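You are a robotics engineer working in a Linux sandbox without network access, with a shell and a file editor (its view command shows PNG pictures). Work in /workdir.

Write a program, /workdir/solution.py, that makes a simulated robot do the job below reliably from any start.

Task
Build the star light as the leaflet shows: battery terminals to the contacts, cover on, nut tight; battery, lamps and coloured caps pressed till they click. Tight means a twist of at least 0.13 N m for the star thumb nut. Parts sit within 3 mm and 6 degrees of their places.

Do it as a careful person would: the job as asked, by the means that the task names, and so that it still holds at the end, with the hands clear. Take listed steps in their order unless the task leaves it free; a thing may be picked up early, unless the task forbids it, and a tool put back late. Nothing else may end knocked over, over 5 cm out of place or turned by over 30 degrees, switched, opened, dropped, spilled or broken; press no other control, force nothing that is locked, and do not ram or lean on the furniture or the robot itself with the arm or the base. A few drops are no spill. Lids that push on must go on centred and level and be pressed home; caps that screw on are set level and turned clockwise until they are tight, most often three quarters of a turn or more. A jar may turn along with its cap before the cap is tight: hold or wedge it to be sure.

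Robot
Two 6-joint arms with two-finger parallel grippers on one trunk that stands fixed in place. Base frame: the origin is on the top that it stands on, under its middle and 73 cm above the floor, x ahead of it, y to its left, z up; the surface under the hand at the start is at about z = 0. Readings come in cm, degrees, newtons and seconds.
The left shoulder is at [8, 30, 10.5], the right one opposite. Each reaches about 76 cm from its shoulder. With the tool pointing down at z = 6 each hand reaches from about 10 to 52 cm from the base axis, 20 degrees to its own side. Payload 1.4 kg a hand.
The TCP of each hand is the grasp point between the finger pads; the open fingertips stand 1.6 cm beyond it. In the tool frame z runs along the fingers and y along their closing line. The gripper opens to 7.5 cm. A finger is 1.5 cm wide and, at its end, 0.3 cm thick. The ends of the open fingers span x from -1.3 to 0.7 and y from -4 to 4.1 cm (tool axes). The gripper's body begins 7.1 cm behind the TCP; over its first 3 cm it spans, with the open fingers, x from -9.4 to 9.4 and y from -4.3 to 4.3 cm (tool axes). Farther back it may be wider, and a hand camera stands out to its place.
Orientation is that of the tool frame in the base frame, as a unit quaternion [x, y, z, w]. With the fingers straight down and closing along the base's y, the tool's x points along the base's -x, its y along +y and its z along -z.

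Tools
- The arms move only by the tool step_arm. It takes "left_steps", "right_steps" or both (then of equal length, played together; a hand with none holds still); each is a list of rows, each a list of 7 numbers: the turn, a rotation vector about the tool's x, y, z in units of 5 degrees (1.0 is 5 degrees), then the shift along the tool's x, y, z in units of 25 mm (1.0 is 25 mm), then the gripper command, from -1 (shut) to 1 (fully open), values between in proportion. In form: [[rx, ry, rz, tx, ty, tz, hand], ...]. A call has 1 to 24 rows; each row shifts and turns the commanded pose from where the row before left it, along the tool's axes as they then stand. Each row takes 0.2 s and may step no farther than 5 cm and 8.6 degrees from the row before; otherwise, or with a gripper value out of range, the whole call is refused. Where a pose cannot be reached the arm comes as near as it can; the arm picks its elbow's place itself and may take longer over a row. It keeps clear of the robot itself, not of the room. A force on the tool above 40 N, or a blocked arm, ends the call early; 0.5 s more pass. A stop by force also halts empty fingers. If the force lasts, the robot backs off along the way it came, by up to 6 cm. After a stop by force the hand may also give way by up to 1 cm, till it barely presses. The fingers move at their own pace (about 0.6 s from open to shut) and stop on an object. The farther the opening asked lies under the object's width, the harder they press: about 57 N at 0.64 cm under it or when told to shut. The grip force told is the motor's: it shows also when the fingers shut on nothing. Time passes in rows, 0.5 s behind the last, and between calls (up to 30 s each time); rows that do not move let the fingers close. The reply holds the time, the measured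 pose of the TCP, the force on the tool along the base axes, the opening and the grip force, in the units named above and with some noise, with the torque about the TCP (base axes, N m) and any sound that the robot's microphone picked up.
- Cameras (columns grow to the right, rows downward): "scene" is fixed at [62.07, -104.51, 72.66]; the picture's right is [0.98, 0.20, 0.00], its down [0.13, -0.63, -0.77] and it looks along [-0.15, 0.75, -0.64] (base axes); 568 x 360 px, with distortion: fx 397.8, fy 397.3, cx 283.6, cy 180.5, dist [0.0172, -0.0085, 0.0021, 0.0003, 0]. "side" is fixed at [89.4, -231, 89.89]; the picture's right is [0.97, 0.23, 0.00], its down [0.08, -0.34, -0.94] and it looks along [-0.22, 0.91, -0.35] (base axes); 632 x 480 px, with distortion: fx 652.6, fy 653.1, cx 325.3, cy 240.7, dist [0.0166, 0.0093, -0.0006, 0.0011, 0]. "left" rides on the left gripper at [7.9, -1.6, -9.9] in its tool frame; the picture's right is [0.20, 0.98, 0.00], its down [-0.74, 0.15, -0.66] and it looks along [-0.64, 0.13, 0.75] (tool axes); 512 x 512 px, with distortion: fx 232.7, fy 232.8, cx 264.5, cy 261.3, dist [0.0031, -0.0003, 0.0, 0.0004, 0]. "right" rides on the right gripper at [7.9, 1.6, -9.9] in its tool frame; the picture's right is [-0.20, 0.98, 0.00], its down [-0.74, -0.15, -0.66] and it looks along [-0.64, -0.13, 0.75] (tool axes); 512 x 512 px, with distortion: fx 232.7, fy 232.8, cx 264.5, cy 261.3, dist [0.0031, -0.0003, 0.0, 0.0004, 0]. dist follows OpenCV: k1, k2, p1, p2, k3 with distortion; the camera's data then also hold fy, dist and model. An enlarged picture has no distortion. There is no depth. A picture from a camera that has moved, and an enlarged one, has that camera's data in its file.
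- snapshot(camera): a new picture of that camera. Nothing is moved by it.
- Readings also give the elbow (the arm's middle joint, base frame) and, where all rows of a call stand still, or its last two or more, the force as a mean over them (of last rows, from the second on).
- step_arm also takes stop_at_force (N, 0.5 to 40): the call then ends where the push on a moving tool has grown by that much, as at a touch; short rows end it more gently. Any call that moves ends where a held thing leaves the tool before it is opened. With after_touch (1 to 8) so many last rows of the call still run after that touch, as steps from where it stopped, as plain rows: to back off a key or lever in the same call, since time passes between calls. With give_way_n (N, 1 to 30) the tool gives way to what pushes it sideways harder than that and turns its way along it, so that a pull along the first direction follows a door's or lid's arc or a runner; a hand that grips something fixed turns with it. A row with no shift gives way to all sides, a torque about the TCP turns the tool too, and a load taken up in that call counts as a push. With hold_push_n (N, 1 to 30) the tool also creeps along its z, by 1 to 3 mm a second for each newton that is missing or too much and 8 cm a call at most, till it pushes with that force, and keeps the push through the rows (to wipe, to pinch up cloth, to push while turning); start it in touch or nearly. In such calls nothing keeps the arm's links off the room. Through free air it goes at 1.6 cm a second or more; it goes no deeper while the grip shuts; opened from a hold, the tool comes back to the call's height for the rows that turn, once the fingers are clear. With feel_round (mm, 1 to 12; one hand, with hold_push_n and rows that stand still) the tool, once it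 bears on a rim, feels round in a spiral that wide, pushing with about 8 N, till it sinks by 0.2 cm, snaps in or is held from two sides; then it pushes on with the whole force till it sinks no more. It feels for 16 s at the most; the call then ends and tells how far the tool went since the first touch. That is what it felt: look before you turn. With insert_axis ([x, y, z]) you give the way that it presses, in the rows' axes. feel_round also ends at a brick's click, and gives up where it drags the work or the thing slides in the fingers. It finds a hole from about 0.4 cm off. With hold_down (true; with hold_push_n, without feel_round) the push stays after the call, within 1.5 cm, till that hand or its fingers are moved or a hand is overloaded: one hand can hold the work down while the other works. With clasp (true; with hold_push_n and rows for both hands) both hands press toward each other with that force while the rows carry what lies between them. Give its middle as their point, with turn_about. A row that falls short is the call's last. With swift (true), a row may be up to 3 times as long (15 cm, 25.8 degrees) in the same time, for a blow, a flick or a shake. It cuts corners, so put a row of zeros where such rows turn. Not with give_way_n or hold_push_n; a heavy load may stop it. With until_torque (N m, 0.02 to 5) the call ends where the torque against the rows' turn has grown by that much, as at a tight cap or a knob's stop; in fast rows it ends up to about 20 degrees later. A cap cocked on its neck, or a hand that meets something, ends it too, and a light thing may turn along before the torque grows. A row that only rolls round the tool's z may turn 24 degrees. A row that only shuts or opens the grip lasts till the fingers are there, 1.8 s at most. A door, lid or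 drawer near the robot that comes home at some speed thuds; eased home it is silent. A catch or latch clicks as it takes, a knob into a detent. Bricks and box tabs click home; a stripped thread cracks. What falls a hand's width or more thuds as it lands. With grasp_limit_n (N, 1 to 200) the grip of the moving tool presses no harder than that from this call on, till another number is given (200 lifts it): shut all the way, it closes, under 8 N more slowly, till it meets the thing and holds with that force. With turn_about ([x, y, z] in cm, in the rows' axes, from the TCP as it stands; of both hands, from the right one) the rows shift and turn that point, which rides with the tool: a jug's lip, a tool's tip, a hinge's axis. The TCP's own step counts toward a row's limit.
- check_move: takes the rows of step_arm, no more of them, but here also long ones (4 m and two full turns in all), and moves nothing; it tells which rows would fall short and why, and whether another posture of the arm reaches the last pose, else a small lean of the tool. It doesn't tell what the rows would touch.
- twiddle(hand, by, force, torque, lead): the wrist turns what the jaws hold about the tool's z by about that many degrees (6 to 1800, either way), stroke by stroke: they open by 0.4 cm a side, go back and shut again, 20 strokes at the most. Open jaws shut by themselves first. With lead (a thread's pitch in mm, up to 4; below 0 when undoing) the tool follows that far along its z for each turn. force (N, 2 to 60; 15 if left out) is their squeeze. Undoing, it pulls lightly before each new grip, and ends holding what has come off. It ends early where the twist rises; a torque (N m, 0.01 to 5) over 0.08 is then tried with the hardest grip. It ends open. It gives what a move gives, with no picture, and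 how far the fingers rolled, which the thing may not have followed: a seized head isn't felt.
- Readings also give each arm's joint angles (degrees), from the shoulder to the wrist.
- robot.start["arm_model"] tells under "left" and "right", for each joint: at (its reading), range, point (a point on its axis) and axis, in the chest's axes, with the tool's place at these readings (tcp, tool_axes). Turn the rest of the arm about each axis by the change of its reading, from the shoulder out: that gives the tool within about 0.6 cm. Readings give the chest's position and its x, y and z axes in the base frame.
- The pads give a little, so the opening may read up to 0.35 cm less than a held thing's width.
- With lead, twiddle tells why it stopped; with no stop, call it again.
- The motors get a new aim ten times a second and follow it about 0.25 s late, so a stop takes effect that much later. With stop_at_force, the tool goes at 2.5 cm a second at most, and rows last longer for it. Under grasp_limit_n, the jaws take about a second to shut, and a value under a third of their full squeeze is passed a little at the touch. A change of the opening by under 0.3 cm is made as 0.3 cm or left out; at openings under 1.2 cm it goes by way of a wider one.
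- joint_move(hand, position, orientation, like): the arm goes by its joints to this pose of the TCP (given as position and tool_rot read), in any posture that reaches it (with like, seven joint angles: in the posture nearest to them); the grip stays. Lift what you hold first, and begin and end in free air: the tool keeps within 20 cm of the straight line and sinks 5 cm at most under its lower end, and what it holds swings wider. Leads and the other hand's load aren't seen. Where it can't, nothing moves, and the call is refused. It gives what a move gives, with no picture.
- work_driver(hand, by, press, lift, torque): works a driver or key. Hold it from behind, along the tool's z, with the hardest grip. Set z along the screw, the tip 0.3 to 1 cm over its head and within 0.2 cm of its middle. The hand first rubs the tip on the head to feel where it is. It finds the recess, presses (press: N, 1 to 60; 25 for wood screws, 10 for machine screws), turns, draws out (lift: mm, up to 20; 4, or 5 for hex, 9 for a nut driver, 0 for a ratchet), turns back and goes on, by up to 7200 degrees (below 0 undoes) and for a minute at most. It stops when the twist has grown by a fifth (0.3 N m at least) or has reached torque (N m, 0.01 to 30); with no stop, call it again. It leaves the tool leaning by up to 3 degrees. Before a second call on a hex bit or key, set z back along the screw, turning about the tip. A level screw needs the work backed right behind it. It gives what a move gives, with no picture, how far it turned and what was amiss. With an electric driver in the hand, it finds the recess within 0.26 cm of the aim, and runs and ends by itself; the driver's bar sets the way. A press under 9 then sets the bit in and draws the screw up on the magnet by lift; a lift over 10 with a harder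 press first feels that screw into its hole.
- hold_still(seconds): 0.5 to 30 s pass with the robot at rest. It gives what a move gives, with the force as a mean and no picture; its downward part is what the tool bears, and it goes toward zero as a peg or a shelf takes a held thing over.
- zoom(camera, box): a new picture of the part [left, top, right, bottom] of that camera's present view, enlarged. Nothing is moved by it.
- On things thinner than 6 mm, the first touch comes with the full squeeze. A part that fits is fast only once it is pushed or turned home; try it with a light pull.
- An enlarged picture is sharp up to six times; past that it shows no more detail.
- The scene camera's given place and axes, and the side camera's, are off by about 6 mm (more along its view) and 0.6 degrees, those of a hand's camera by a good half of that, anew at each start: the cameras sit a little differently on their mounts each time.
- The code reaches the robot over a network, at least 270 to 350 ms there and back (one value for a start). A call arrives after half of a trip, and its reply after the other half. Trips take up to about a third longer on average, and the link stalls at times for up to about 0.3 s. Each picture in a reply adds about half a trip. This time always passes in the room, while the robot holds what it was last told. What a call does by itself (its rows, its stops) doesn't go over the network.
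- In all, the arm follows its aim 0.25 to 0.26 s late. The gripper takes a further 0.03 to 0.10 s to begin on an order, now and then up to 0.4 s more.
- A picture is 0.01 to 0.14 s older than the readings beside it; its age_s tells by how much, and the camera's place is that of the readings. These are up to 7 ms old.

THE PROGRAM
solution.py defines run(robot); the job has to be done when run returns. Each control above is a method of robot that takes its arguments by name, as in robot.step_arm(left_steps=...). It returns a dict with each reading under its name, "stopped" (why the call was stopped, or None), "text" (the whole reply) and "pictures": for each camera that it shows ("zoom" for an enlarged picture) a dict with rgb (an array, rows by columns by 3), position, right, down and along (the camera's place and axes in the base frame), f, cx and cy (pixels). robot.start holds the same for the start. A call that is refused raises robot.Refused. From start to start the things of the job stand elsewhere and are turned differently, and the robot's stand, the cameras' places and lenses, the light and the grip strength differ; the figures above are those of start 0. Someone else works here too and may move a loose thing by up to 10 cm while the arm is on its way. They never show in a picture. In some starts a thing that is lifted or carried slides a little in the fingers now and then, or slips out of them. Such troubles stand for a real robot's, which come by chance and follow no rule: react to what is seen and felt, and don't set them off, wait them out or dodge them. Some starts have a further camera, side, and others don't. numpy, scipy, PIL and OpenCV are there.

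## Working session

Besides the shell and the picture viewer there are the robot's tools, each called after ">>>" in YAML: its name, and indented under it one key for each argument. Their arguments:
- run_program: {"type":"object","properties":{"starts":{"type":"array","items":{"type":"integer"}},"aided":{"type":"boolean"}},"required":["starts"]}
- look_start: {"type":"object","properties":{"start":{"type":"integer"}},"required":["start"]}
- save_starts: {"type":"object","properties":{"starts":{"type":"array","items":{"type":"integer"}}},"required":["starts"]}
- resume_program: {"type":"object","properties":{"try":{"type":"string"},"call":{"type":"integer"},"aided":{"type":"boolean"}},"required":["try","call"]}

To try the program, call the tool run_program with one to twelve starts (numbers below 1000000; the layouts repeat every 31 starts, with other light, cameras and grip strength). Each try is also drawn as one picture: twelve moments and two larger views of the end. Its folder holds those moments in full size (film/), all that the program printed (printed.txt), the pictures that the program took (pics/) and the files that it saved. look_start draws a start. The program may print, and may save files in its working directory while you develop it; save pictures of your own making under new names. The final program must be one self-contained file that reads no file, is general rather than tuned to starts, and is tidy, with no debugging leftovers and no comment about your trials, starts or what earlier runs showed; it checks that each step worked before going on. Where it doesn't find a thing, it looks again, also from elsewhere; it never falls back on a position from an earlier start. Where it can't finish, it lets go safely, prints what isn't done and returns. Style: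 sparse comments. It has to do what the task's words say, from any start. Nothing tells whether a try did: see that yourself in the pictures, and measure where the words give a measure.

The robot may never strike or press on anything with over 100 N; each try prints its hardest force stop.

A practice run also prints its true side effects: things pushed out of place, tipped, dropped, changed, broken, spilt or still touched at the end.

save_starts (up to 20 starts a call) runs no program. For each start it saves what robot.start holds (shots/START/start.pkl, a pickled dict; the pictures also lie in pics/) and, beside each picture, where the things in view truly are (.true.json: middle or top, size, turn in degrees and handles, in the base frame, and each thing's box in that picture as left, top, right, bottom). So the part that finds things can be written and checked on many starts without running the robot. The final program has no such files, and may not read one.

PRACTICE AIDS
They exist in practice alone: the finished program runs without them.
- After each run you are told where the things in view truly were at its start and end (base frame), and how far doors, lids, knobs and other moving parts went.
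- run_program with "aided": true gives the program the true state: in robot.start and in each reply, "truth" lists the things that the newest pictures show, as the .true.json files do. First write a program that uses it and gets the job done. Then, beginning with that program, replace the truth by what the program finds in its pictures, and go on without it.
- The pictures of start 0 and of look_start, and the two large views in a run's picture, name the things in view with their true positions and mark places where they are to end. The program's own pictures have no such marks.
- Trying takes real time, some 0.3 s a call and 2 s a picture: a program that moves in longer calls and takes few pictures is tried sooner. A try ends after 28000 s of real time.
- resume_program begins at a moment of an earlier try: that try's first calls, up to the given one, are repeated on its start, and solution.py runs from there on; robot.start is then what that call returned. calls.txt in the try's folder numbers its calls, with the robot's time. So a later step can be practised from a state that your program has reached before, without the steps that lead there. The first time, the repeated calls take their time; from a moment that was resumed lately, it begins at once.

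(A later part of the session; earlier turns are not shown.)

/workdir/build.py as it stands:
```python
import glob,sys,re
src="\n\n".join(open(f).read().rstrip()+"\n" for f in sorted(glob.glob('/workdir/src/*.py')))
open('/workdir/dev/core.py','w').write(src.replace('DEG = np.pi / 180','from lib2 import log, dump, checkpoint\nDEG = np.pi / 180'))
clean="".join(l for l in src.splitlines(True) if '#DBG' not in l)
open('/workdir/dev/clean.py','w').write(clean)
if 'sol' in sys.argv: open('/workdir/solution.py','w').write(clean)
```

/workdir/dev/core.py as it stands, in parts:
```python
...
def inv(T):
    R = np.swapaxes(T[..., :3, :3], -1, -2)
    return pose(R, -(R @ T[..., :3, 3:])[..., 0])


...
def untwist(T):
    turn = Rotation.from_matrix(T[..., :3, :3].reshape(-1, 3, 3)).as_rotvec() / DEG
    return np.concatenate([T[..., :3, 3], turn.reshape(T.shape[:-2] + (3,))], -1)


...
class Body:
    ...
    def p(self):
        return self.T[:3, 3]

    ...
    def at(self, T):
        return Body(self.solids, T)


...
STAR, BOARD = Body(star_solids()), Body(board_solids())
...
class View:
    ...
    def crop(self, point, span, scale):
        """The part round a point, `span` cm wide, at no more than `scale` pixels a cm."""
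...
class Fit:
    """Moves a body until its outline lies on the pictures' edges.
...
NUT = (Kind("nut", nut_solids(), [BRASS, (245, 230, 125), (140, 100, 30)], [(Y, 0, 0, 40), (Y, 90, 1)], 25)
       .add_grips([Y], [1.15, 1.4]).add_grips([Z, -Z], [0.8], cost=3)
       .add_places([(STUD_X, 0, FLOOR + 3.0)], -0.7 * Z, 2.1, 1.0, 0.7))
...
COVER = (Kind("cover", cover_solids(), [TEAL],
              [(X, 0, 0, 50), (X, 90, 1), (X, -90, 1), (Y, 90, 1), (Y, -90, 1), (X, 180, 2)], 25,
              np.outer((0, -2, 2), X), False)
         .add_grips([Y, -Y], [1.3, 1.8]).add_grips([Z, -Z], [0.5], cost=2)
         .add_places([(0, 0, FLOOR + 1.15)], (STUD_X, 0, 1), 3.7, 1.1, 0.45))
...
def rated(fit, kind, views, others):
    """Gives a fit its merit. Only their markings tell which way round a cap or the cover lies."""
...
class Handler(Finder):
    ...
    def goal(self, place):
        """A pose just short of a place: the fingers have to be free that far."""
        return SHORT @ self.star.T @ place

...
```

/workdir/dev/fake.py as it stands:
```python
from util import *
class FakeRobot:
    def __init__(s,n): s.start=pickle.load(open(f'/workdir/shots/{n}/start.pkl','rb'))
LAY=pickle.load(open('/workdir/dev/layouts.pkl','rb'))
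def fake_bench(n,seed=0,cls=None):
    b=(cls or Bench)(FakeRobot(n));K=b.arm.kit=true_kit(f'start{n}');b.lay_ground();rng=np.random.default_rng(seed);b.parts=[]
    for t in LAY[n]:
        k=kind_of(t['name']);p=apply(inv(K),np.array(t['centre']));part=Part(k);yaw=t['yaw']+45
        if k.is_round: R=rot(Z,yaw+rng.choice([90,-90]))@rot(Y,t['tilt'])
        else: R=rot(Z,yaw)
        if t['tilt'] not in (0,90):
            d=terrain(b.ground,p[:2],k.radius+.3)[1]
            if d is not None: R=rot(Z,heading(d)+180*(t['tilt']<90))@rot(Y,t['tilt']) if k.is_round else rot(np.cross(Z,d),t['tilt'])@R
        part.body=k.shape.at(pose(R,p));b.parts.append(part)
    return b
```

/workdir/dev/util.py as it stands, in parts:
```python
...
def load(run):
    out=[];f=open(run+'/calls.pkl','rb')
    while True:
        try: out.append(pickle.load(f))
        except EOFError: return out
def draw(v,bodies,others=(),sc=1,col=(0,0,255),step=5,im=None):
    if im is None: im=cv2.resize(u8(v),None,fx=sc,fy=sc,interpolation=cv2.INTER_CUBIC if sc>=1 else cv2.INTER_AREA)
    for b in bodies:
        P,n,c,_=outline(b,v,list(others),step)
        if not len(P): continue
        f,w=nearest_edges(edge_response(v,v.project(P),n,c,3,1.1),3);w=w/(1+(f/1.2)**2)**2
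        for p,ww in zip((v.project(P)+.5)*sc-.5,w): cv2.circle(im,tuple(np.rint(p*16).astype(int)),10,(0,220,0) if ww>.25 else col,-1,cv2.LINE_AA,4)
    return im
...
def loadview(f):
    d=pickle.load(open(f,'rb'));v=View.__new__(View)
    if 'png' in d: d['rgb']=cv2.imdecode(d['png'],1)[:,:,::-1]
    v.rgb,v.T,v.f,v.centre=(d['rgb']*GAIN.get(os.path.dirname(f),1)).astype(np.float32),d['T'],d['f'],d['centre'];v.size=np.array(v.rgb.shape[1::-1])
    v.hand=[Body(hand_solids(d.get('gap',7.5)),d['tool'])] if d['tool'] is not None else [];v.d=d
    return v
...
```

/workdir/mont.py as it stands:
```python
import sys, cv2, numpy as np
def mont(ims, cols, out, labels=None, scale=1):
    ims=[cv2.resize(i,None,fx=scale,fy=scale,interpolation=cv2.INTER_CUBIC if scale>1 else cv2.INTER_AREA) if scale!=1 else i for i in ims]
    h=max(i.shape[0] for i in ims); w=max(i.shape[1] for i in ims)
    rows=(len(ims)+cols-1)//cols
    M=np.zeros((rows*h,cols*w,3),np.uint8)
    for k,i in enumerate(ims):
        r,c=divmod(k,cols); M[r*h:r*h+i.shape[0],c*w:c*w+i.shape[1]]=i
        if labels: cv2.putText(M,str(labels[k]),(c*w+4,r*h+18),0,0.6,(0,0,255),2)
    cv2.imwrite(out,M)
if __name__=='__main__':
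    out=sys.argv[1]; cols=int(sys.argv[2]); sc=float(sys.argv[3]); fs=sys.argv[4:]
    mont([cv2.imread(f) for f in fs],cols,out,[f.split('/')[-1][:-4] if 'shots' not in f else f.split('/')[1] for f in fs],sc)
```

```bash
cd /workdir && ./L 057_start708 "sits cover" 200 | grep -v "lower\|CHECKP\|fingers\| dip " | head -75; python3 mont.py m.png 3 0.8 runs/057_start708/d0105_sits.jpg runs/057_start708/d0126_confirm.jpg runs/057_start708/d0145_confirm.jpg runs/057_start708/d0160_sight.jpg runs/057_start708/d0183_sight.jpg runs/057_start708/d0194_sits.jpg
```

```text
[105 317s] sits cover 0.99 0.87 [-0.08 0. -0.1 0.51 -0.77 0.79]
[105 317s] CHOOSE nut [0.71]
[109 322s] confirm nut 0.55 0.56 [ 0.03 0.18 -0.01 0.02 -0.03 0.81] [-22.57 -7.71 1.59] [-0. -0. 1.]
[109 322s] plan nut 0.5 open 3.96 width 2.36 True tool z [-0. -0. -1.] y [-0.26 0.96 -0. ] [-0.07 0.18 0.02 -0.05 -0.03 -1.55]
[113 331s] at grip [ 0.01 0.04 -0.01] [0.37 0.58 0.85] [-0.4 0. 1.3]
[114 333s] closed 2.2 2.36 22.9 [ 0. 0.02 -0.11]
[115 335s] bring nut [0.66 3.7 ] [ 0.01 -0. -1. ]
[116 341s] DROP nut 14 21
[116 341s] TROUBLE stopped on the way: TEST DROP nut
[121 347s] survey [ 23.25 17.01 67.39 80.86 89.51 -74.49] ['nut']
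[122 347s] cand nut [-5.21 -4.19 1.59] nut 0.67 1
[122 347s] CHOOSE nut [1.55]
[126 360s] confirm nut 0.43 0.43 [-0.07 0.15 -0.01 0.06 -0.09 -0.5 ] [-4.59 -4.28 3.12] [0. 0.02 1. ]
[126 360s] plan nut 2.4 open 3.36 width 2.36 True tool z [ 0. 0.02 -1. ] y [-0.94 0.34 0. ] [-0.1 0.15 0.02 0.15 -0.28 1.14]
[130 369s] at grip [-0.02 0.06 -0.05] [-0.25 0.08 -0.06] [ 0.8 -0.5 1.6]
[131 371s] closed 2.3 2.36 22.4 [-0.08 0.14 -0.11]
[132 372s] bring nut [0.61 3.65] [ 0. -0. -1.]
[133 376s] DROP nut 2 14
[133 376s] TROUBLE stopped on the way: TEST DROP nut
[138 382s] survey [ 19.65 24.53 76.83 78.94 89.41 -40.57] ['nut']
[139 382s] confirm lamp 0.48 0.47 [ 0.19 -0.06 0.06 -0.97 0.14 -0. ] [-27.66 19.76 0.59] [-1. -0. -0.01]
[140 382s] confirm lamp 0.49 0.53 [ 0.02 0.27 -0.04 1. 0.38 0.03] [-18.62 2.47 1.65] [-1. 0. -0.01]
[141 382s] cand nut [-4.62 -3.37 1.59] nut 0.62 1
[141 382s] CHOOSE nut [3.5]
[145 396s] confirm nut 0.5 0.46 [-0.15 0.19 -0.01 0.11 0.02 0.93] [-4.3 -3.99 3.17] [0. 0.01 1. ]
[145 396s] plan nut 3.4 open 3.36 width 2.36 True tool z [-0. 0.01 -1. ] y [-0.9 0.43 0.01] [-0.13 0.21 -0.23 -0.28 -0.27 8.25]
[152 407s] at grip [-0.15 -0.19 0.04] [ 0.2 -0.16 0.15] [3.6 1.8 0.8]
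[153 409s] closed 2.16 2.36 22.1 [-0.09 -0.15 0.05]
[154 410s] bring nut [0.61 3.66] [-0. 0. -1.]
[158 417s] in hand nut 0.34 0.57 [ 0.09 0. 0.01 0.1 0. -0.08] at [-0.11 0. 1.51]
[158 417s] or 0.38 0.57 [ 0.12 0.03 -0. 1.92 -3.74 -3.13]
[160 417s] sight 0.73 804 [ 0.12 0.03 -0.19 -0.28 0.09 -0.23]
[166 427s] sink 0.5 [-0.01 0. 0.69] 0.7 [-0.7 0.5 0.6]
[167 428s] dipped [-0.04 -0.05 0.06] 0.06 [-2.8 -0.8 -0.6]
[168 430s] sunk [-0.02 -0.04 -0.01] -0.0 [-5.9 -1.2 0.3]
[170 438s] STOP step_arm stopped in row 18 (right hand): the torque grew by the amount asked; the commanded pose is now the measured one
[170 438s] stroke [-0.29 0.01 0.01] [ 0.02 -0.01 -0.06] 2.23 7.85506279324666
[171 439s] twist [ 0.02 -0.02 0.07] 2.23 7.663523655124505
[172 441s] twist [-0.04 -0.04 0.11] 2.23 9.950544988664904
[173 442s] twist [-0.03 -0.04 0.11] 2.23 13.035855311634887
[174 444s] twist [-0.1 -0.02 0.15] 2.23 15.377768843847697
[175 445s] twist [ 0.01 -0.07 0.07] 2.23 18.297425370761168
[176 447s] twist [-0.11 0.01 0.14] 2.23 20.743679327269916
[177 448s] twist [-0.01 -0.05 0.1 ] 2.23 23.846143576786808
[178 450s] twist [-0.07 -0.05 0.12] 2.23 26.180930521084786
[183 457s] sight 0.78 847 [ 0.01 0.12 -0.15 -0.28 -0.03 0.12]
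[184 459s] regrip [-0.06 -0.05 -0.02]
[187 465s] STOP step_arm stopped in row 4 (right hand): the torque grew by the amount asked; the commanded pose is now the measured one
[187 465s] stroke [ 0.04 -0.13 -0.02] [-0.02 0.02 -0.08] 2.3 -76.4126628422897
[188 467s] twist [0.08 0.18 0.08] 2.3 -75.37117434141108
[189 468s] twist [-0.02 0.11 0.29] 2.3 -73.84823765956183
[194 473s] sight 0.72 654 [ 0.07 -0.07 -0.21 -0.46 0.21 -0.12]
[194 473s] sits nut 0.67 0.73 [ 0.04 -0.04 -0.01 0.15 1.09 0.42]
[194 473s] CHOOSE lamp [20.63 1.91 8.66 7.98 8.87]
[198 485s] confirm lamp 0.75 0.75 [ 0.21 -0.37 0. -0.48 -0.31 0.01] [-18.9 2.65 1.44] [-1. 0. -0.01]
[198 485s] plan lamp 1.3 open 3.17 width 1.57 True tool z [ 0.38 0.59 -0.71] y [-0.84 0.54 -0. ] [-0. 0.38 -0.01 -0.53 0.68 -0.52]
[202 493s] at grip [0.01 0.07 0.02] [0.94 0.03 0.46] [ 0.4 -0.3 2.4]
[203 495s] closed 1.4 1.57 32.0 [0.02 0.19 0.03]
[204 496s] bring lamp [ inf 3.82 inf 2.95 inf 2.49 inf 2.92 inf 3. ] [-0.24 0.66 -0.71]
[205 501s] DROP lamp 5 24
[205 501s] TROUBLE stopped on the way: TEST DROP lamp
[209 506s] survey [ 22.35 -5.63 101.16 54.74 89.21 74.84] ['lamp']
[210 506s] cand lamp [-18.51 -4.85 1.67] lamp 0.77 5
[210 506s] CHOOSE lamp [20.4 13.07 8.2 11.73 9.12]
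[214 519s] confirm lamp 0.71 0.73 [ 0. -0.2 0.03 -0.28 0.03 0. ] [-29.96 -12.63 1.68] [-1. -0. 0.]
[214 519s] plan lamp 8.0 open 3.17 width 1.57 False tool z [-0.24 -0.1 -0.97] y [-0.39 0.92 -0. ] [ 0.03 0.21 0.01 0.02 -0.06 -0.08]
[218 531s] at grip [-0.04 0. 0.02] [0.06 0.68 0.4 ] [0.2 0. 1.5]
[219 533s] deep [-0.12 0.05 -0.39] [ 0.3 -1.6 6.8]
[221 537s] deep [-0.12 -0.02 -0.37] [-1.2 -1.9 2.1]
[222 538s] closed 1.4 1.57 31.9 [-0.12 -0.06 -0.34]
[223 540s] set down lamp 1.9 [-28. -9. 1.68] [-1. 0. 0.] [ 0.21 -0.17 -0.96] [-1. -0. 0.]
[228 551s] CHOOSE lamp [20.41 13.33 1.7 11.32 8.59]
[232 561s] confirm lamp 0.72 0.74 [ 0.08 0.06 0.02 0.09 -0.15 0.01] [-27.95 -8.97 1.61] [-1. 0. 0.]
[232 561s] plan lamp 1.2 open 3.17 width 1.57 True tool z [-0.54 0.46 -0.71] y [-0.65 -0.76 0. ] [ 0.02 -0.05 -0.03 0.23 0.32 0.23]
[239 574s] at grip [0.03 0.07 0.04] [ 0.19 -0.29 -0.26] [-0.4 -0.5 2.2]
```

View /workdir/m.png

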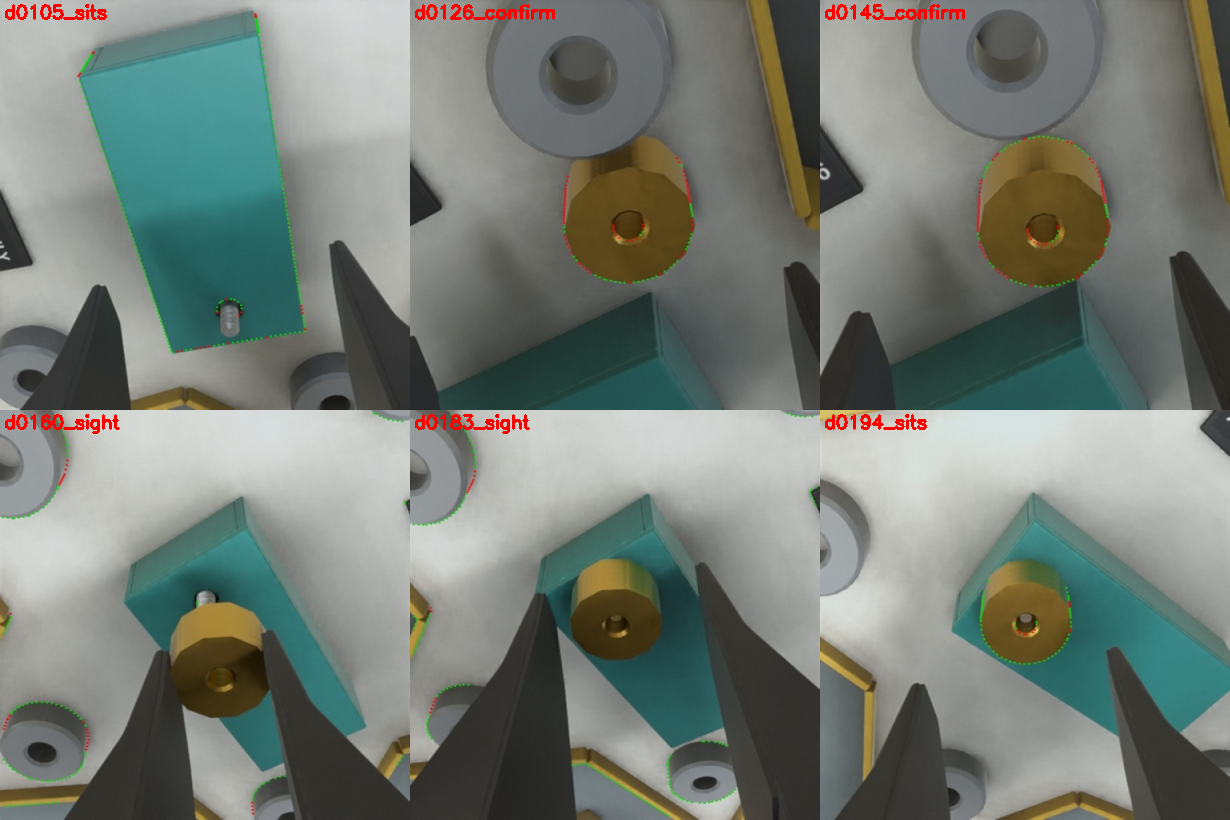

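```bash
cd /workdir && cat dev/lib2.py; cat dev/util.py | head -60; cat dev/t86.py; cat dev/t79.py | head -30
```

```text
import sys,pickle,time,os
sys.path[:0]=['/workdir/dev']
import numpy as np
np.set_printoptions(suppress=True,linewidth=250,precision=2)
_log=None;REC=None
def log(*a):
    global _log
    if REC is None:
        if os.environ.get('V'): print(*a)
        return
    if _log is None: _log=open('log.txt','w')
    print(f'[{REC.n-1} {REC.clock:.0f}s]',*a,file=_log,flush=True)
def dump(v,name,bodies,others,**kw):
    if REC is None: return
    import cv2,util
    im=util.draw(v,bodies,others,1,step=6);cv2.imwrite(f'd{REC.n-1:04d}_{name}.jpg',im)
    pickle.dump(dict(kw,png=cv2.imencode('.png',util.u8(v))[1],T=v.T,f=v.f,centre=v.centre,tool=v.hand[0].T,gap=REC.gap,gain=REC.bench.arm.gain,bodies=[b.T for b in bodies],parts=[(p.kind.name,p.body and p.body.T) for p in REC.bench.parts]),open(f'd{REC.n-1:04d}_{name}.pkl','wb'))
class Rec:
    """wraps robot, records all replies (pictures lie in pics/)"""
    def __init__(s,robot):
        global REC
        REC=s;s.robot=robot;s.start=robot.start;s.Refused=robot.Refused;s.n=0;s.f=open('calls.pkl','wb');s.clock=0;s.gap=7.5;s.save('start',{},robot.start)
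    def save(s,name,kw,r):
        d={k:v for k,v in r.items() if k!='pictures'};d['pictures']={k:{a:b for a,b in v.items() if a!='rgb'} for k,v in r.get('pictures',{}).items()}
        pickle.dump((s.n,name,kw,d),s.f);s.f.flush();s.n+=1;s.last=r;s.clock=r.get('clock',s.clock);s.gap=r.get('right_grip_width',s.gap)
        if r.get('stopped'): log('   STOP',name,r['stopped'])
        for k,v in r.items():
            if 'sound' in k or 'hear' in k or 'micro' in k: log('   SOUND',k,v)
    def __getattr__(s,name):
        def call(**kw):
            r=getattr(s.robot,name)(**kw);s.save(name,kw,r);return r
        return call
def checkpoint(b,tag=''):
    if REC is None: return
    a,c=b.arm,b.calibration
    st=dict(n=REC.n,start=REC.start,arm={k:v for k,v in vars(a).items() if k not in('robot',)},cal={k:v for k,v in vars(c).items() if k!='arm'},
        parts=[{k:(v.T if k=='body' and v else v) for k,v in vars(p).items() if k!='kind'} for p in b.parts],held=b.held and b.parts.index(b.held),perches=b.perches,lookouts=None,star=b.star.T)
    st['start']={**REC.start,'pictures':{k:{**v,'rgb':np.zeros(v['rgb'].shape[:2]+(0,),np.uint8)} for k,v in REC.start['pictures'].items()}}
    pickle.dump(st,open(f'cp{REC.n-1}.pkl','wb'));log('CHECKPOINT',tag)
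def restore(robot,cls,path,n=None):
    import core
    st=pickle.load(open(path,'rb'));r=Rec(robot);r.start=st['start'];r.n=st['n'] if n is None else n+1;b=r.bench=cls(r);vars(b.arm).update(st['arm'])
    if 'right_position' in robot.start: b.arm.reply=robot.start
    b.calibration=core.Calibration.__new__(core.Calibration);vars(b.calibration).update(st['cal'],arm=b.arm)
    for p,d in zip(b.parts,st['parts']):
        vars(p).update(d);p.body=None if d['body'] is None else p.kind.shape.at(d['body'])
        if p.place is not None: p.place=min(p.kind.places,key=lambda x:np.abs(x-p.place).sum())
    b.held=None if st['held'] is None else b.parts[st['held']];b.perches=st['perches'];b.lookouts=st['lookouts'];b.star=core.STAR.at(st.get('star',np.eye(4)));b.lay_ground()
    return b
import sys,json,glob,pickle,time
sys.path[:0]=['/workdir/dev','/workdir']
from core import *
import core
from mont import mont
np.set_printoptions(suppress=True,linewidth=200,precision=2)
def loadpic(p):
    c=json.load(open(p[:-4]+'.json'));c['rgb']=cv2.imread(p)[:,:,::-1].copy();return c
def load(run):
    out=[];f=open(run+'/calls.pkl','rb')
    while True:
        try: out.append(pickle.load(f))
        except EOFError: return out
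def draw(v,bodies,others=(),sc=1,col=(0,0,255),step=5,im=None):
    if im is None: im=cv2.resize(u8(v),None,fx=sc,fy=sc,interpolation=cv2.INTER_CUBIC if sc>=1 else cv2.INTER_AREA)
    for b in bodies:
        P,n,c,_=outline(b,v,list(others),step)
        if not len(P): continue
        f,w=nearest_edges(edge_response(v,v.project(P),n,c,3,1.1),3);w=w/(1+(f/1.2)**2)**2
        for p,ww in zip((v.project(P)+.5)*sc-.5,w): cv2.circle(im,tuple(np.rint(p*16).astype(int)),10,(0,220,0) if ww>.25 else col,-1,cv2.LINE_AA,4)
    return im
def bundle(make,key,items,free,reaches=(6,4,3,3),psig=.2):
    """items: [view,T,others,sigma,frame or None]; refines PRM[key][free] and poses"""
    n=len(free);P=core.PRM[key]
    X0=[it[1].copy() for it in items]
    for L in reaches:
        S=make();dS=[]
        for j in free: P[j]+=1e-3;dS.append(np.vstack([s.points for s in make()]));P[j]-=1e-3
        V0=np.vstack([s.points for s in S]);off=np.cumsum([0]+[len(s.points) for s in S]);B=[]
        for v,T,o,sg,F in items:
            pl,nn,c,src=outline(Body(S,T),v,o,4);F=pose(p=T[:3,3]) if F is None else F
            J=edge_jacobian(v,pl,nn,F);k,ia,ib=src[:,:3].astype(int).T;t=src[:,3:]
            K=np.array([((((d-V0)[off[k]+ia]*(1-t)+(d-V0)[off[k]+ib]*t)@T[:3,:3].T@F[:3,:3])*J[:,:3]).sum(1)*1e3 for d in dS]).T
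            B.append((J,K,*nearest_edges(edge_response(v,v.project(pl),nn,c,L,1+L/24),L),F))
        x=np.zeros(n+6*len(items))
        for it in range(6):
            H=np.zeros((len(x),)*2);g=np.zeros(len(x));H[:n,:n]=np.eye(n)/psig**2;q=[]
            for i,(J,K,d,w,F) in enumerate(B):
                ix=np.r_[0:n,n+6*i:n+6*i+6];M=np.c_[K,J];r=d-M@x[ix];W=w/(1+(r/max(1,L/(2+it)))**2)**2
                H[np.ix_(ix,ix)]+=M.T@(M*W[:,None]);g[ix]+=M.T@(W*d);e=untwist(inv(F)@items[i][1]@inv(X0[i])@F);s=np.array(items[i][3])
                H[ix[n:],ix[n:]]+=9/s**2;g[ix[n:]]-=9*e/s**2;q.append(W.mean())
            x=np.linalg.solve(H,g)
        for a,j in enumerate(free): P[j]+=x[a]
        for i,it in enumerate(items): F=B[i][4];it[1]=F@twist(x[n+6*i:n+6*i+6])@inv(F)@it[1]
    print(key,np.round(P,3).tolist(),'support',np.round(np.mean(q),2))
GAIN=pickle.load(open('/workdir/dev/gain.pkl','rb'))
def u8(v): return np.clip(v.rgb[:,:,::-1],0,255).astype(np.uint8)
def loadview(f):
    d=pickle.load(open(f,'rb'));v=View.__new__(View)
    if 'png' in d: d['rgb']=cv2.imdecode(d['png'],1)[:,:,::-1]
    v.rgb,v.T,v.f,v.centre=(d['rgb']*GAIN.get(os.path.dirname(f),1)).astype(np.float32),d['T'],d['f'],d['centre'];v.size=np.array(v.rgb.shape[1::-1])
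    v.hand=[Body(hand_solids(d.get('gap',7.5)),d['tool'])] if d['tool'] is not None else [];v.d=d
    return v
def kind_of(name):
    if 'cap' in name: return CAPS[name.split()[0]]
    return {'push-in lamp':LAMP,'star thumb nut':NUT,'block battery':BATTERY,'star battery cover':COVER}.get(name)
def true_kit(run):
    s=int(run.split('start')[1].split('/')[0].split('_')[0])%31
    return pose(rot(Z,-45),{13:(39.04,-21.76,0),17:(35.54,-25.26,0),27:(39.04,-21.76,0),28:(39.04,-21.76,0)}.get(s,(42.54,-18.26,0)))
G0=stamp(np.zeros(CELLS,np.float32),KIT)
from util import *
import pickle,glob
from multiprocessing import Pool
fs=pickle.load(open('/workdir/dev/covers.pkl','rb'))
others=[STAR,BOARD];g=np.zeros(CELLS,np.float32)
for b in others: stamp(g,b)
def one(f):
    v=loadview(f);T=v.d['bodies'][0];r=[]
    for R in (np.eye(3),rot(Z,180),rot(X,180)):
        x=refit(COVER,T@pose(R),[v],others,g,(16,8,4,3),0.2,2.5,40/COVER.radius**0.8)
        c=v.crop(T[:3,3],2*COVER.radius+5,40/COVER.radius**0.8)
        r.append(f"{x.merit:.2f} "+','.join(f'{c:.2f}' for s,c in markings(COVER.shape.at(x.T),c,others)))
    return f[14:-12]+f' up {T[2,2]:.2f} | '+' | '.join(r)
with Pool(4) as p: print('\n'.join(p.map(one,fs)))
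from fake import *
import lib2,time
def load(run,cp):
    st=pickle.load(open(f'/workdir/runs/{run}/cp{cp}.pkl','rb'))
    class R: start=st['start']
    b=Builder(R);vars(b.arm).update(st['arm'])
    for p,d in zip(b.parts,st['parts']):
        vars(p).update(d);p.body=None if d['body'] is None else p.kind.shape.at(d['body'])
        if p.place is not None: p.place=min(p.kind.places,key=lambda x:np.abs(x-p.place).sum())
    b.perches=st['perches'];b.star=STAR.at(st.get('star',np.eye(4)));b.lay_ground();return b
if __name__=='__main__':
  for cp in (639,652,657):
    b=load('046_start237',cp);a=b.arm
    p=[p for p in b.parts if p.kind is LAMP and not p.fitted][0];P=p.body.T.copy();p.bad_grips=[]
    print(cp,apply(a.kit,p.body.p),a.kit[:3,:3]@P[:3,2])
    for dx in (-0.4,0,0.4,0.8,1.2):
      out=[]
      for dy in (-0.5,0,0.5):
        p.body=LAMP.shape.at(inv(a.kit)@shift(dx,dy)@a.kit@P);g=b.plan(p,b.space(p));out.append(g.cost)
      print(dx,np.round(out,1))
```

```bash
cd /workdir && cat > dev/t87.py <<'E'
from util import *
from multiprocessing import Pool
items=[]
for run in sorted(glob.glob('/workdir/runs/0[45][4-9]_start*')+glob.glob('/workdir/runs/05[0-3]_start*')):
    fs=sorted(glob.glob(run+'/d*_hand.pkl')+glob.glob(run+'/d*_sight.pkl'))
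    for a,b in zip(fs,fs[1:]):
        if a.endswith('hand.pkl') and b.endswith('sight.pkl') and int(a[-13:-9])<400:
            d=pickle.load(open(a,'rb'))
            if d.get('kind')=='nut': items.append((a,b))
def one(it):
    h=pickle.load(open(it[0],'rb'));v=loadview(it[1]);S=v.d['bodies'][0];goal=S@COVER.places[0];kind=COVER
    others=[STAR.at(S),BOARD,NUT.shape.at(h['bodies'][0])]
    views=[v.crop(goal[:3,3],2*kind.radius+4,45/kind.radius**0.7)]
    fit=rated(Fit(kind.shape.at(goal),views,others,[0.2,0.2,0.2,3,3,3],reaches=(16,8,4,3),step=4),kind,views,others)
    return f'{it[1][14:-10]} {fit.merit:.2f} {fit.support:.2f} {fit.count} {untwist(inv(goal)@fit.T)}'
with Pool(4) as p: print('\n'.join(p.map(one,items)))
E
python3 build.py >/dev/null; cd dev && python3 t87.py
```

```text
044_start124/d0214 0.86 0.69 87 [-0.04 -0.02 -0.1   0.78  0.17  1.08]
044_start125/d0131 0.74 0.64 72 [-0.06 -0.08 -0.11  1.06  0.36 -0.24]
044_start126/d0127 0.90 0.69 85 [-0.11 -0.01 -0.11  0.86 -0.16 -0.2 ]
044_start127/d0123 0.82 0.71 88 [-0.08 -0.07 -0.11  0.88  0.35  0.13]
044_start128/d0134 0.81 0.65 75 [-0.03  0.09 -0.22 -0.25  1.43 -0.06]
044_start130/d0145 0.73 0.60 72 [-0.08 -0.02 -0.1   1.4   0.01  0.28]
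044_start133/d0145 0.73 0.65 71 [-0.06 -0.07 -0.14  1.2  -0.23  0.25]
044_start134/d0127 0.80 0.67 69 [-0.06 -0.05 -0.11  1.05  0.13 -0.17]
044_start135/d0158 0.77 0.66 71 [-0.05 -0.03 -0.09  0.8   0.15 -0.19]
044_start136/d0135 0.74 0.59 71 [-0.06  0.01 -0.11  1.48 -0.15 -0.61]
044_start138/d0127 0.73 0.62 84 [-0.07 -0.04 -0.03  0.85  0.08  0.49]
046_start219/d0125 0.90 0.71 85 [-0.08 -0.09 -0.13  0.74  0.31  0.  ]
046_start223/d0187 0.75 0.68 89 [-0.1   0.12 -0.11  0.98  0.23  0.07]
046_start224/d0123 0.77 0.68 80 [-0.02 -0.01 -0.12  0.9   0.28  0.83]
046_start228/d0162 0.79 0.66 72 [-0.06 -0.08 -0.11  1.03  0.25  0.25]
046_start231/d0133 0.73 0.62 70 [-0.12 -0.05 -0.1   1.21 -0.13  0.11]
046_start232/d0131 0.70 0.55 73 [-0.08  0.09 -0.15  0.49  0.37  0.23]
046_start234/d0159 0.76 0.65 69 [-0.12 -0.01 -0.1   0.91  0.11 -0.26]
046_start237/d0198 0.82 0.70 81 [ 0.04  0.02 -0.24  0.68  1.01  0.25]
046_start241/d0167 0.74 0.56 91 [-0.17  0.03  0.06  0.12  4.39 -0.76]
046_start244/d0131 0.77 0.65 74 [-0.05 -0.05 -0.11  0.88  0.12 -0.51]
054_start233/d0134 0.75 0.69 77 [-0.04  0.09 -0.23  0.6   1.22  0.54]
054_start247/d0141 0.79 0.58 93 [-0.01  0.01 -0.08  1.03  0.3  -0.75]
054_start498/d0142 0.87 0.73 89 [-0.04 -0.03 -0.09  1.05  0.33  0.18]
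054_start502/d0140 0.62 0.48 74 [-0.    0.01 -0.1   0.91  0.31 -1.11]
054_start503/d0133 0.83 0.67 78 [-0.07  0.01 -0.09  0.9   0.18  0.88]
054_start507/d0175 0.81 0.70 89 [-0.06  0.02 -0.09  1.33 -0.01  1.08]
054_start510/d0121 0.64 0.58 72 [-0.04 -0.03 -0.13  1.01  0.05  1.  ]
054_start511/d0159 0.78 0.66 87 [-0.11  0.01 -0.09  1.24 -0.29  0.32]
054_start513/d0226 0.79 0.65 71 [-0.07 -0.09 -0.12  0.95  0.25  0.1 ]
054_start516/d0137 0.74 0.61 72 [ 0.01 -0.02 -0.14  0.74  0.56  0.52]
054_start520/d0143 0.68 0.48 74 [-0.01 -0.05 -0.12  1.15  0.3   0.4 ]
054_start523/d0137 0.84 0.73 78 [ 0.03 -0.02 -0.24  1.11  0.43  0.  ]
055_start620/d0192 0.84 0.64 80 [-0.11 -0.05 -0.11  0.95 -0.1   0.52]
055_start623/d0137 0.86 0.66 74 [-0.11 -0.06 -0.09  1.01  0.12  0.77]
055_start624/d0134 0.76 0.65 68 [-0.1   0.   -0.07  1.65 -0.01  0.18]
055_start629/d0159 0.77 0.55 87 [-0.12 -0.09 -0.12  0.68  0.38  0.16]
055_start630/d0194 0.74 0.64 70 [-0.07  0.03 -0.1   1.08  0.05  0.24]
055_start632/d0144 0.78 0.60 86 [-0.12 -0.08 -0.11  0.85  0.44  0.15]
055_start633/d0128 0.79 0.61 70 [-0.11 -0.1  -0.14  1.15  0.2   0.1 ]
055_start639/d0143 0.78 0.61 72 [-0.06 -0.05 -0.08  1.48  0.    0.31]
055_start641/d0207 0.81 0.66 75 [-0.05 -0.07 -0.12  0.92  0.41 -0.21]
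056_start638/d0201 0.72 0.57 78 [ 0.04 -0.07 -0.12  0.98  0.36  0.15]
057_start705/d0296 0.81 0.71 77 [-0.01  0.04 -0.22  0.85  0.73 -0.18]
057_start707/d0276 0.76 0.66 78 [-0.04 -0.02 -0.09  1.17 -0.14  0.56]
057_start708/d0160 0.72 0.62 73 [-0.08 -0.01 -0.11  1.31 -0.09  0.62]
057_start710/d0256 0.82 0.61 71 [-0.09 -0.03 -0.1   0.89  0.21 -0.65]
057_start713/d0195 0.72 0.58 67 [-0.07 -0.07 -0.11  1.46  0.18 -0.5 ]
057_start715/d0175 0.78 0.73 88 [-0.09  0.01 -0.12  1.15  0.04  0.87]
```

```bash
cd /workdir && cat > dev/t88.py <<'E'
from util import *
from multiprocessing import Pool
run=sys.argv[1]
fs=[f for f in sorted(glob.glob(f'/workdir/runs/{run}/d*_sight.pkl')) if int(sys.argv[2])<int(f[-14:-10])<int(sys.argv[3])]
def one(f):
    v=loadview(f);S=v.d['bodies'][0];goal=S@COVER.places[0];kind=COVER
    others=[STAR.at(S),BOARD,NUT.shape.at(S@NUT.places[0])]
    c=v.crop(goal[:3,3],2*kind.radius+4,45/kind.radius**0.7)
    if c is None: return f[-15:]
    views=[c]
    fit=rated(Fit(kind.shape.at(goal),views,others,[0.3,0.3,0.3,5,5,5],reaches=(24,16,8,4,3),step=4),kind,views,others)
    cv2.imwrite(f'/tmp/{f[-15:-10]}.jpg',draw(v,[kind.shape.at(goal)],others,1,step=6))
    return f'{f[-15:-10]} {fit.merit:.2f} {fit.support:.2f} {fit.count} {untwist(inv(goal)@fit.T)}'
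with Pool(4) as p: print('\n'.join(p.map(one,fs)))
E
cd dev && python3 t88.py 057_start708 100 430; cd ..; ./L 055_start620 "in hand nut" 160 | grep "stroke\|twist\|sunk\|regrip" | head -24;  python3 mont.py m.png 3 0.8 /tmp/d0160.jpg /tmp/d0183.jpg /tmp/d0194.jpg /tmp/d0285.jpg /tmp/d0343.jpg /tmp/d0406.jpg
```

```text
d0105 0.91 0.90 107 [-0.07 -0.01 -0.16  0.16  0.03  0.68]
d0160 0.61 0.56 77 [-0.09 -0.   -0.13  1.09  0.22  0.71]
d0183 0.80 0.84 70 [-0.07  0.08 -0.08 -0.7   0.2   0.15]
d0194 0.86 0.83 86 [-0.05  0.06 -0.04  3.31  0.15 -0.52]
d0285 0.00 0.00 0 [0. 0. 0. 0. 0. 0.]
d0300 0.00 0.00 0 [0. 0. 0. 0. 0. 0.]
d0343 0.83 0.84 33 [-0.06  0.07 -0.03  0.07  0.61 -0.52]
d0356 0.00 0.88 16 [-0.06  0.04 -0.02  0.03  0.54 -0.77]
d0406 0.00 0.79 15 [-0.06  0.09  0.02  0.17  0.36 -0.69]
d0421 0.00 0.69 24 [-0.09  0.08  0.02 -0.53 -0.29 -0.75]
[204 376s] sunk [ 0.14 -0.1 0.47] 0.52 [-4.6 -1.8 1.7]
[207 385s] stroke [ 0.05 -0.02 -0.3 ] [-0.15 -0.12 0.06] 2.18 95.22106860503351
[214 397s] regrip [0.02 0.19 0.09]
[218 408s] stroke [ 0.16 -0.13 -0.15] [-0.08 -0.02 0.05] 2.31 96.49640137655928
[225 420s] regrip [-0.04 0.04 -0.15]
[229 434s] stroke [ 0.24 -0.17 -0.1 ] [-0.23 0.13 0.04] 2.14 95.56319461415104
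[236 446s] regrip [ 0.07 0.12 -0.09]
[240 456s] stroke [ 0.16 -0.14 -0.11] [-0.18 -0.14 0.08] 2.31 95.93798685774347
[247 468s] regrip [ 0.04 0.11 -0.12]
[251 480s] stroke [ 0.21 -0.19 -0.08] [-0.13 -0.16 0.07] 2.14 96.20673770916402
[258 492s] regrip [ 0.08 0.1 -0.1 ]
[262 503s] stroke [ 0.07 -0.1 -0.1 ] [-0.01 -0.03 0.06] 2.31 96.38066474331691
[269 515s] regrip [ 0.14 0.09 -0.07]
[273 527s] stroke [ 0.12 -0.07 -0.11] [-0.06 -0.14 0.05] 2.18 96.29898428964404
[280 539s] regrip [-0.08 -0.04 0.03]
[284 550s] stroke [ 0.16 -0.14 -0.18] [-0.11 -0.13 0.05] 2.3 94.99691354884337
[291 562s] regrip [ 0.01 0.04 -0.18]
[295 575s] stroke [ 0.13 -0.11 -0.11] [-0.12 -0.14 0.08] 2.18 95.71818528757095
[302 587s] regrip [0.06 0. 0.03]
[306 598s] stroke [ 0.05 -0.04 -0.14] [-0.14 -0.12 0.05] 2.3 96.26682305695486
[313 610s] regrip [ 0.05 -0.02 0.01]
[316 621s] stroke [ 0.17 0. -0.03] [ 0.08 0. -0.19] 2.18 17.598037390403448
[317 622s] twist [-0.21 0.04 0.16] 2.18 17.85200092626878
[318 624s] twist [-0.07 -0.06 0.3 ] 2.18 19.50978572146742
```

```bash
cd /workdir && python3 - <<'E'
import json,glob
for s in range(31):
    for f in glob.glob(f'shots/{s}/**/*scene*.true.json',recursive=True)[:1]:
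        t=json.load(open(f))
        if isinstance(t,dict): t=sum((v for v in t.values() if isinstance(v,list)),[])
        print(s,[{k:v for k,v in x.items() if k not in('box','name')} for x in t if 'nut' in x['name']])
E
for r in runs/057_* runs/056_*; do echo $r; grep -A8 "in hand nut" $r/log.txt | grep "sunk\|in hand" | cut -c1-140; grep -A14 "in hand nut" $r/log.txt | grep sunk | cut -c1-100; grep -c " stroke" $r/log.txt; done
```

```text
0 [{'centre': [27.4, 8.8, 1.6], 'size': [2.4, 2.4, 1.4], 'yaw': 165.0, 'tilt': 0, 'foot_top_z': [0.9, 2.3]}]
1 [{'centre': [18.0, -13.3, 1.6], 'size': [2.4, 2.4, 1.4], 'yaw': 26.0, 'tilt': 0, 'foot_top_z': [0.9, 2.3]}]
2 [{'centre': [32.0, -2.5, 1.6], 'size': [2.4, 2.4, 1.4], 'yaw': 29.0, 'tilt': 0, 'foot_top_z': [0.9, 2.3]}]
3 [{'centre': [21.2, -13.9, 1.6], 'size': [2.4, 2.4, 1.4], 'yaw': -93.0, 'tilt': 0, 'foot_top_z': [0.9, 2.3]}]
4 [{'centre': [16.7, -11.7, 1.6], 'size': [2.4, 2.4, 1.4], 'yaw': 141.0, 'tilt': 0, 'foot_top_z': [0.9, 2.3]}]
6 [{'centre': [25.0, -3.0, 1.6], 'size': [2.4, 2.4, 1.4], 'yaw': 138.0, 'tilt': 0, 'foot_top_z': [0.9, 2.3]}]
7 [{'centre': [17.4, -12.6, 1.6], 'size': [2.4, 2.4, 1.4], 'yaw': 95.0, 'tilt': 0, 'foot_top_z': [0.9, 2.3]}]
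8 [{'centre': [12.4, -2.2, 1.6], 'size': [2.4, 2.4, 1.4], 'yaw': -77.0, 'tilt': 0, 'foot_top_z': [0.9, 2.3]}]
9 [{'centre': [32.8, 14.7, 1.6], 'size': [2.4, 2.4, 1.4], 'yaw': -49.0, 'tilt': 0, 'foot_top_z': [0.9, 2.3]}]
10 [{'centre': [20.6, -0.1, 1.6], 'size': [2.4, 2.4, 1.4], 'yaw': -41.0, 'tilt': 0, 'foot_top_z': [0.9, 2.3]}]
11 [{'centre': [32.8, 15.1, 1.6], 'size': [2.4, 2.4, 1.4], 'yaw': -141.0, 'tilt': 0, 'foot_top_z': [0.9, 2.3]}]
12 [{'centre': [19.7, -13.1, 1.6], 'size': [2.4, 2.4, 1.4], 'yaw': -80.0, 'tilt': 0, 'foot_top_z': [0.9, 2.3]}]
13 [{'centre': [23.8, -0.1, 1.6], 'size': [2.4, 2.4, 1.4], 'yaw': 140.0, 'tilt': 0, 'foot_top_z': [0.9, 2.3]}]
14 [{'centre': [26.0, 4.0, 1.6], 'size': [2.4, 2.4, 1.4], 'yaw': 88.0, 'tilt': 0, 'foot_top_z': [0.9, 2.3]}]
15 [{'centre': [32.0, -1.1, 1.6], 'size': [2.4, 2.4, 1.4], 'yaw': -69.0, 'tilt': 0, 'foot_top_z': [0.9, 2.3]}]
16 [{'centre': [18.1, 3.0, 1.6], 'size': [2.4, 2.4, 1.4], 'yaw': -168.0, 'tilt': 0, 'foot_top_z': [0.9, 2.3]}]
17 [{'centre': [14.4, -6.3, 1.6], 'size': [2.4, 2.4, 1.4], 'yaw': -164.0, 'tilt': 0, 'foot_top_z': [0.9, 2.3]}]
18 [{'centre': [14.8, -8.6, 1.6], 'size': [2.4, 2.4, 1.4], 'yaw': -99.0, 'tilt': 0, 'foot_top_z': [0.9, 2.3]}]
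19 [{'centre': [10.2, -0.5, 1.1], 'size': [2.4, 2.4, 1.4], 'yaw': 45.0, 'tilt': 90, 'foot_top_z': [-0.5, 2.7]}]
20 [{'centre': [19.9, -12.8, 1.6], 'size': [2.4, 2.4, 1.4], 'yaw': -132.0, 'tilt': 0, 'foot_top_z': [0.9, 2.3]}]
21 [{'centre': [15.1, -0.5, 1.6], 'size': [2.4, 2.4, 1.4], 'yaw': -75.0, 'tilt': 0, 'foot_top_z': [0.9, 2.3]}]
22 [{'centre': [29.2, 5.6, 1.6], 'size': [2.4, 2.4, 1.4], 'yaw': 8.0, 'tilt': 0, 'foot_top_z': [0.9, 2.3]}]
23 [{'centre': [24.7, -8.6, 1.6], 'size': [2.4, 2.4, 1.4], 'yaw': 64.0, 'tilt': 0, 'foot_top_z': [0.9, 2.3]}]
24 [{'centre': [10.5, -6.9, 1.6], 'size': [2.4, 2.4, 1.4], 'yaw': 130.0, 'tilt': 0, 'foot_top_z': [0.9, 2.3]}]
25 [{'centre': [12.7, -9.3, 1.6], 'size': [2.4, 2.4, 1.4], 'yaw': 10.0, 'tilt': 0, 'foot_top_z': [0.9, 2.3]}]
26 [{'centre': [21.0, -8.0, 1.6], 'size': [2.4, 2.4, 1.4], 'yaw': -5.0, 'tilt': 0, 'foot_top_z': [0.9, 2.3]}]
27 [{'centre': [16.0, -8.9, 1.6], 'size': [2.4, 2.4, 1.4], 'yaw': 45.0, 'tilt': 0, 'foot_top_z': [0.9, 2.3]}]
28 [{'centre': [32.8, -2.2, 1.6], 'size': [2.4, 2.4, 1.4], 'yaw': 19.0, 'tilt': 0, 'foot_top_z': [0.9, 2.3]}]
29 [{'centre': [15.8, -5.9, 1.6], 'size': [2.4, 2.4, 1.4], 'yaw': -131.0, 'tilt': 0, 'foot_top_z': [0.9, 2.3]}]
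30 [{'centre': [29.3, 7.1, 1.6], 'size': [2.4, 2.4, 1.4], 'yaw': -58.0, 'tilt': 0, 'foot_top_z': [0.9, 2.3]}]
runs/057_start704
0
runs/057_start705
[294 795s] in hand nut 0.4 0.55 [ 0.16  0.03  0.02  0.02 -0.01 -0.03] at [0.01 0.03 1.16]
[303 808s]   sunk [ 0.2  -0.15  0.5 ] 0.59 [-5.4 -0.5  3.3]
11
runs/057_start707
[274 674s] in hand nut 0.32 0.49 [ 0.11  0.01 -0.01  0.03 -0.25 -0.04] at [0.01 0.01 0.91]
[282 684s]   sunk [-0.01 -0.03  0.01] 0.15 [4.7 2.3 5.3]
[282 684s]   sunk [-0.01 -0.03  0.01] 0.15 [4.7 2.3 5.3]
2
runs/057_start708
[158 417s] in hand nut 0.34 0.57 [ 0.09  0.    0.01  0.1   0.   -0.08] at [-0.11  0.    1.51]
[168 430s]   sunk [-0.02 -0.04 -0.01] -0.0 [-5.9 -1.2  0.3]
2
runs/057_start710
[254 701s] in hand nut 0.35 0.58 [ 0.15  0.02 -0.02  0.04 -0.04 -0.03] at [0.03 0.02 1.11]
[265 716s]   sunk [ 0.09 -0.07  0.42] 0.45 [-5.4 -0.5  1. ]
11
runs/057_start711
0
runs/057_start713
[193 607s] in hand nut 0.39 0.55 [ 0.14  0.04  0.04  0.08 -0.11 -0.09] at [0.09 0.04 1.16]
[206 624s]   sunk [ 0.19 -0.09  0.48] 0.52 [-4.2 -0.7  1.7]
11
runs/057_start715
[173 398s] in hand nut 0.42 0.6 [ 0.05  0.03  0.01  0.03  0.01 -0.08] at [0.07 0.03 1.21]
[185 414s]   sunk [ 0.11 -0.05  0.4 ] 0.47 [-4.1 -0.4  2.7]
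11
runs/056_start638
[199 409s] in hand nut 0.35 0.53 [-0.07  0.04  0.02  0.04 -0.03 -0.04] at [-0.01  0.04  0.99]
[207 420s]   sunk [ 0.01 -0.08  0.36] 0.41 [-6.2 -1.6  1.8]
11
```

```bash
cd /workdir && ls runs/057_start708/pics | grep -E "^(109|122|126|145|158|183|194)_"; python3 mont.py m.png 3 0.8 runs/057_start708/pics/109_zoom.png runs/057_start708/pics/126_zoom.png runs/057_start708/pics/145_zoom.png runs/057_start708/pics/158_zoom.png /tmp/d0183.jpg /tmp/d0194.jpg
```

```text
[ WARN:0@0.011] global loadsave.cpp:275 findDecoder imread_('runs/057_start708/pics/109_zoom.png'): can't open/read file: check file path/integrity
[ WARN:0@0.011] global loadsave.cpp:275 findDecoder imread_('runs/057_start708/pics/126_zoom.png'): can't open/read file: check file path/integrity
[ WARN:0@0.011] global loadsave.cpp:275 findDecoder imread_('runs/057_start708/pics/145_zoom.png'): can't open/read file: check file path/integrity
[ WARN:0@0.011] global loadsave.cpp:275 findDecoder imread_('runs/057_start708/pics/158_zoom.png'): can't open/read file: check file path/integrity
Traceback (most recent call last):
  File "/workdir/mont.py", line 13, in <module>
    mont([cv2.imread(f) for f in fs],cols,out,[f.split('/')[-1][:-4] if 'shots' not in f else f.split('/')[1] for f in fs],sc)
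    ~~~~^^^^^^^^^^^^^^^^^^^^^^^^^^^^^^^^^^^^^^^^^^^^^^^^^^^^^^^^^^^^^^^^^^^^^^^^^^^^^^^^^^^^^^^^^^^^^^^^^^^^^^^^^^^^^^^^^^^^^^
  File "/workdir/mont.py", line 3, in mont
    ims=[cv2.resize(i,None,fx=scale,fy=scale,interpolation=cv2.INTER_CUBIC if scale>1 else cv2.INTER_AREA) if scale!=1 else i for i in ims]
         ~~~~~~~~~~^^^^^^^^^^^^^^^^^^^^^^^^^^^^^^^^^^^^^^^^^^^^^^^^^^^^^^^^^^^^^^^^^^^^^^^^^^^^^^^^^^^^^^^
cv2.error: OpenCV(4.12.0) /io/opencv/modules/imgproc/src/resize.cpp:4208: error: (-215:Assertion failed) !ssize.empty() in function 'resize'
```

```bash
cd /workdir && for r in runs/0[2-5]*_start*; do f=$r/log.txt; [ -f $f ] || continue; n=$(grep -c "  stroke" $f); [ $n -gt 0 ] && echo "${r#runs/} L$(( ${r##*start} % 31 )) n=$n"; done | awk '{split($3,a,"="); if (a[2]!=11 && a[2]!=10 || $2=="L19") print}' | tr '\n' ';'; echo; ./L 057_start707 "in hand nut" 170 | grep -v "lower\|CHECKP\|fingers\| dip " | head -28; ls runs/057_start708/pics | head -5
```

```text
020_start7 L7 n=12;055_start633 L13 n=12;055_start639 L19 n=2;057_start707 L25 n=2;057_start708 L26 n=2;
[274 674s] in hand nut 0.32 0.49 [ 0.11 0.01 -0.01 0.03 -0.25 -0.04] at [0.01 0.01 0.91]
[274 674s] or 0.36 0.53 [ 0.1 -0.02 -0.04 -9.64 -3.85 -18.49]
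[276 674s] sight 0.79 794 [ 0.17 0.03 -0.14 -0.2 0.08 -0.26]
[280 681s] sink 0.5 [ 0.02 -0.09 0.52] 0.54 [-1.1 -0.1 0.7]
[281 682s] dipped [-0.02 -0.04 0.04] 0.15 [4.7 2.3 4.2]
[282 684s] sunk [-0.01 -0.03 0.01] 0.15 [4.7 2.3 5.3]
[284 689s] STOP step_arm stopped in row 12 (right hand): the torque grew by the amount asked; the commanded pose is now the measured one
[284 689s] stroke [ 0.05 0.09 -0.14] [ 0.01 0.02 -0.03] 2.22 -29.049272404485134
[285 691s] twist [0.06 0.06 0.01] 2.22 -29.200980387447878
[286 692s] twist [0.02 0.02 0.03] 2.22 -26.492724133067682
[287 694s] twist [0.03 0.01 0.1 ] 2.22 -23.819812351465202
[288 695s] twist [-0.01 -0.06 0.05] 2.22 -21.12714284633337
[289 696s] twist [ 0.03 -0.09 0.1 ] 2.22 -18.665865278635046
[290 698s] twist [-0.08 -0.09 0.2 ] 2.22 -16.047378587564936
[291 699s] twist [-0.06 -0.07 0.1 ] 2.22 -13.013928549834464
[292 701s] twist [ 0.01 -0.09 0.06] 2.15 -10.045211881024931
[297 708s] sight 0.79 824 [-0.02 0.15 -0.09 -0.08 0.3 0.05]
[298 711s] regrip [-0.03 -0.13 -0.08]
[301 716s] STOP step_arm stopped in row 6 (right hand): the torque grew by the amount asked; the commanded pose is now the measured one
[301 716s] stroke [ 0.21 -0.18 -0.01] [-0.01 0.04 -0.01] 2.18 -74.71007158706203
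[302 718s] twist [0.17 0.16 0.16] 2.18 -75.09355482379192
[303 719s] twist [-0.02 -0.06 0.4 ] 2.18 -73.90004407878733
[308 724s] sight 0.76 674 [ 0.08 -0.05 -0.15 -0.32 0.26 -0.31]
[308 724s] sits nut 0.66 0.69 [ 0.04 -0.03 -0.03 1.82 0.52 -0.28]
[308 724s] CHOOSE lamp [ 3.76 10.51 9.07 13.27 8.45]
[312 735s] confirm lamp 0.77 0.77 [ 0.03 0.04 -0.01 0.27 0.03 0.01] [-22.85 -0.59 1.66] [-1. -0. 0.01]
[312 735s] plan lamp 3.6 open 3.17 width 1.57 True tool z [-0.62 0.17 -0.77] y [-0.26 -0.97 0. ] [ 0.02 -0.04 -0.01 0.29 -0.31 0.35]
[316 743s] at grip [-0.01 0.07 -0.02] [-0.04 0.28 0.48] [0.1 0.5 1.4]
000_left.json
000_left.png
000_right.json
000_right.png
000_scene.json
```

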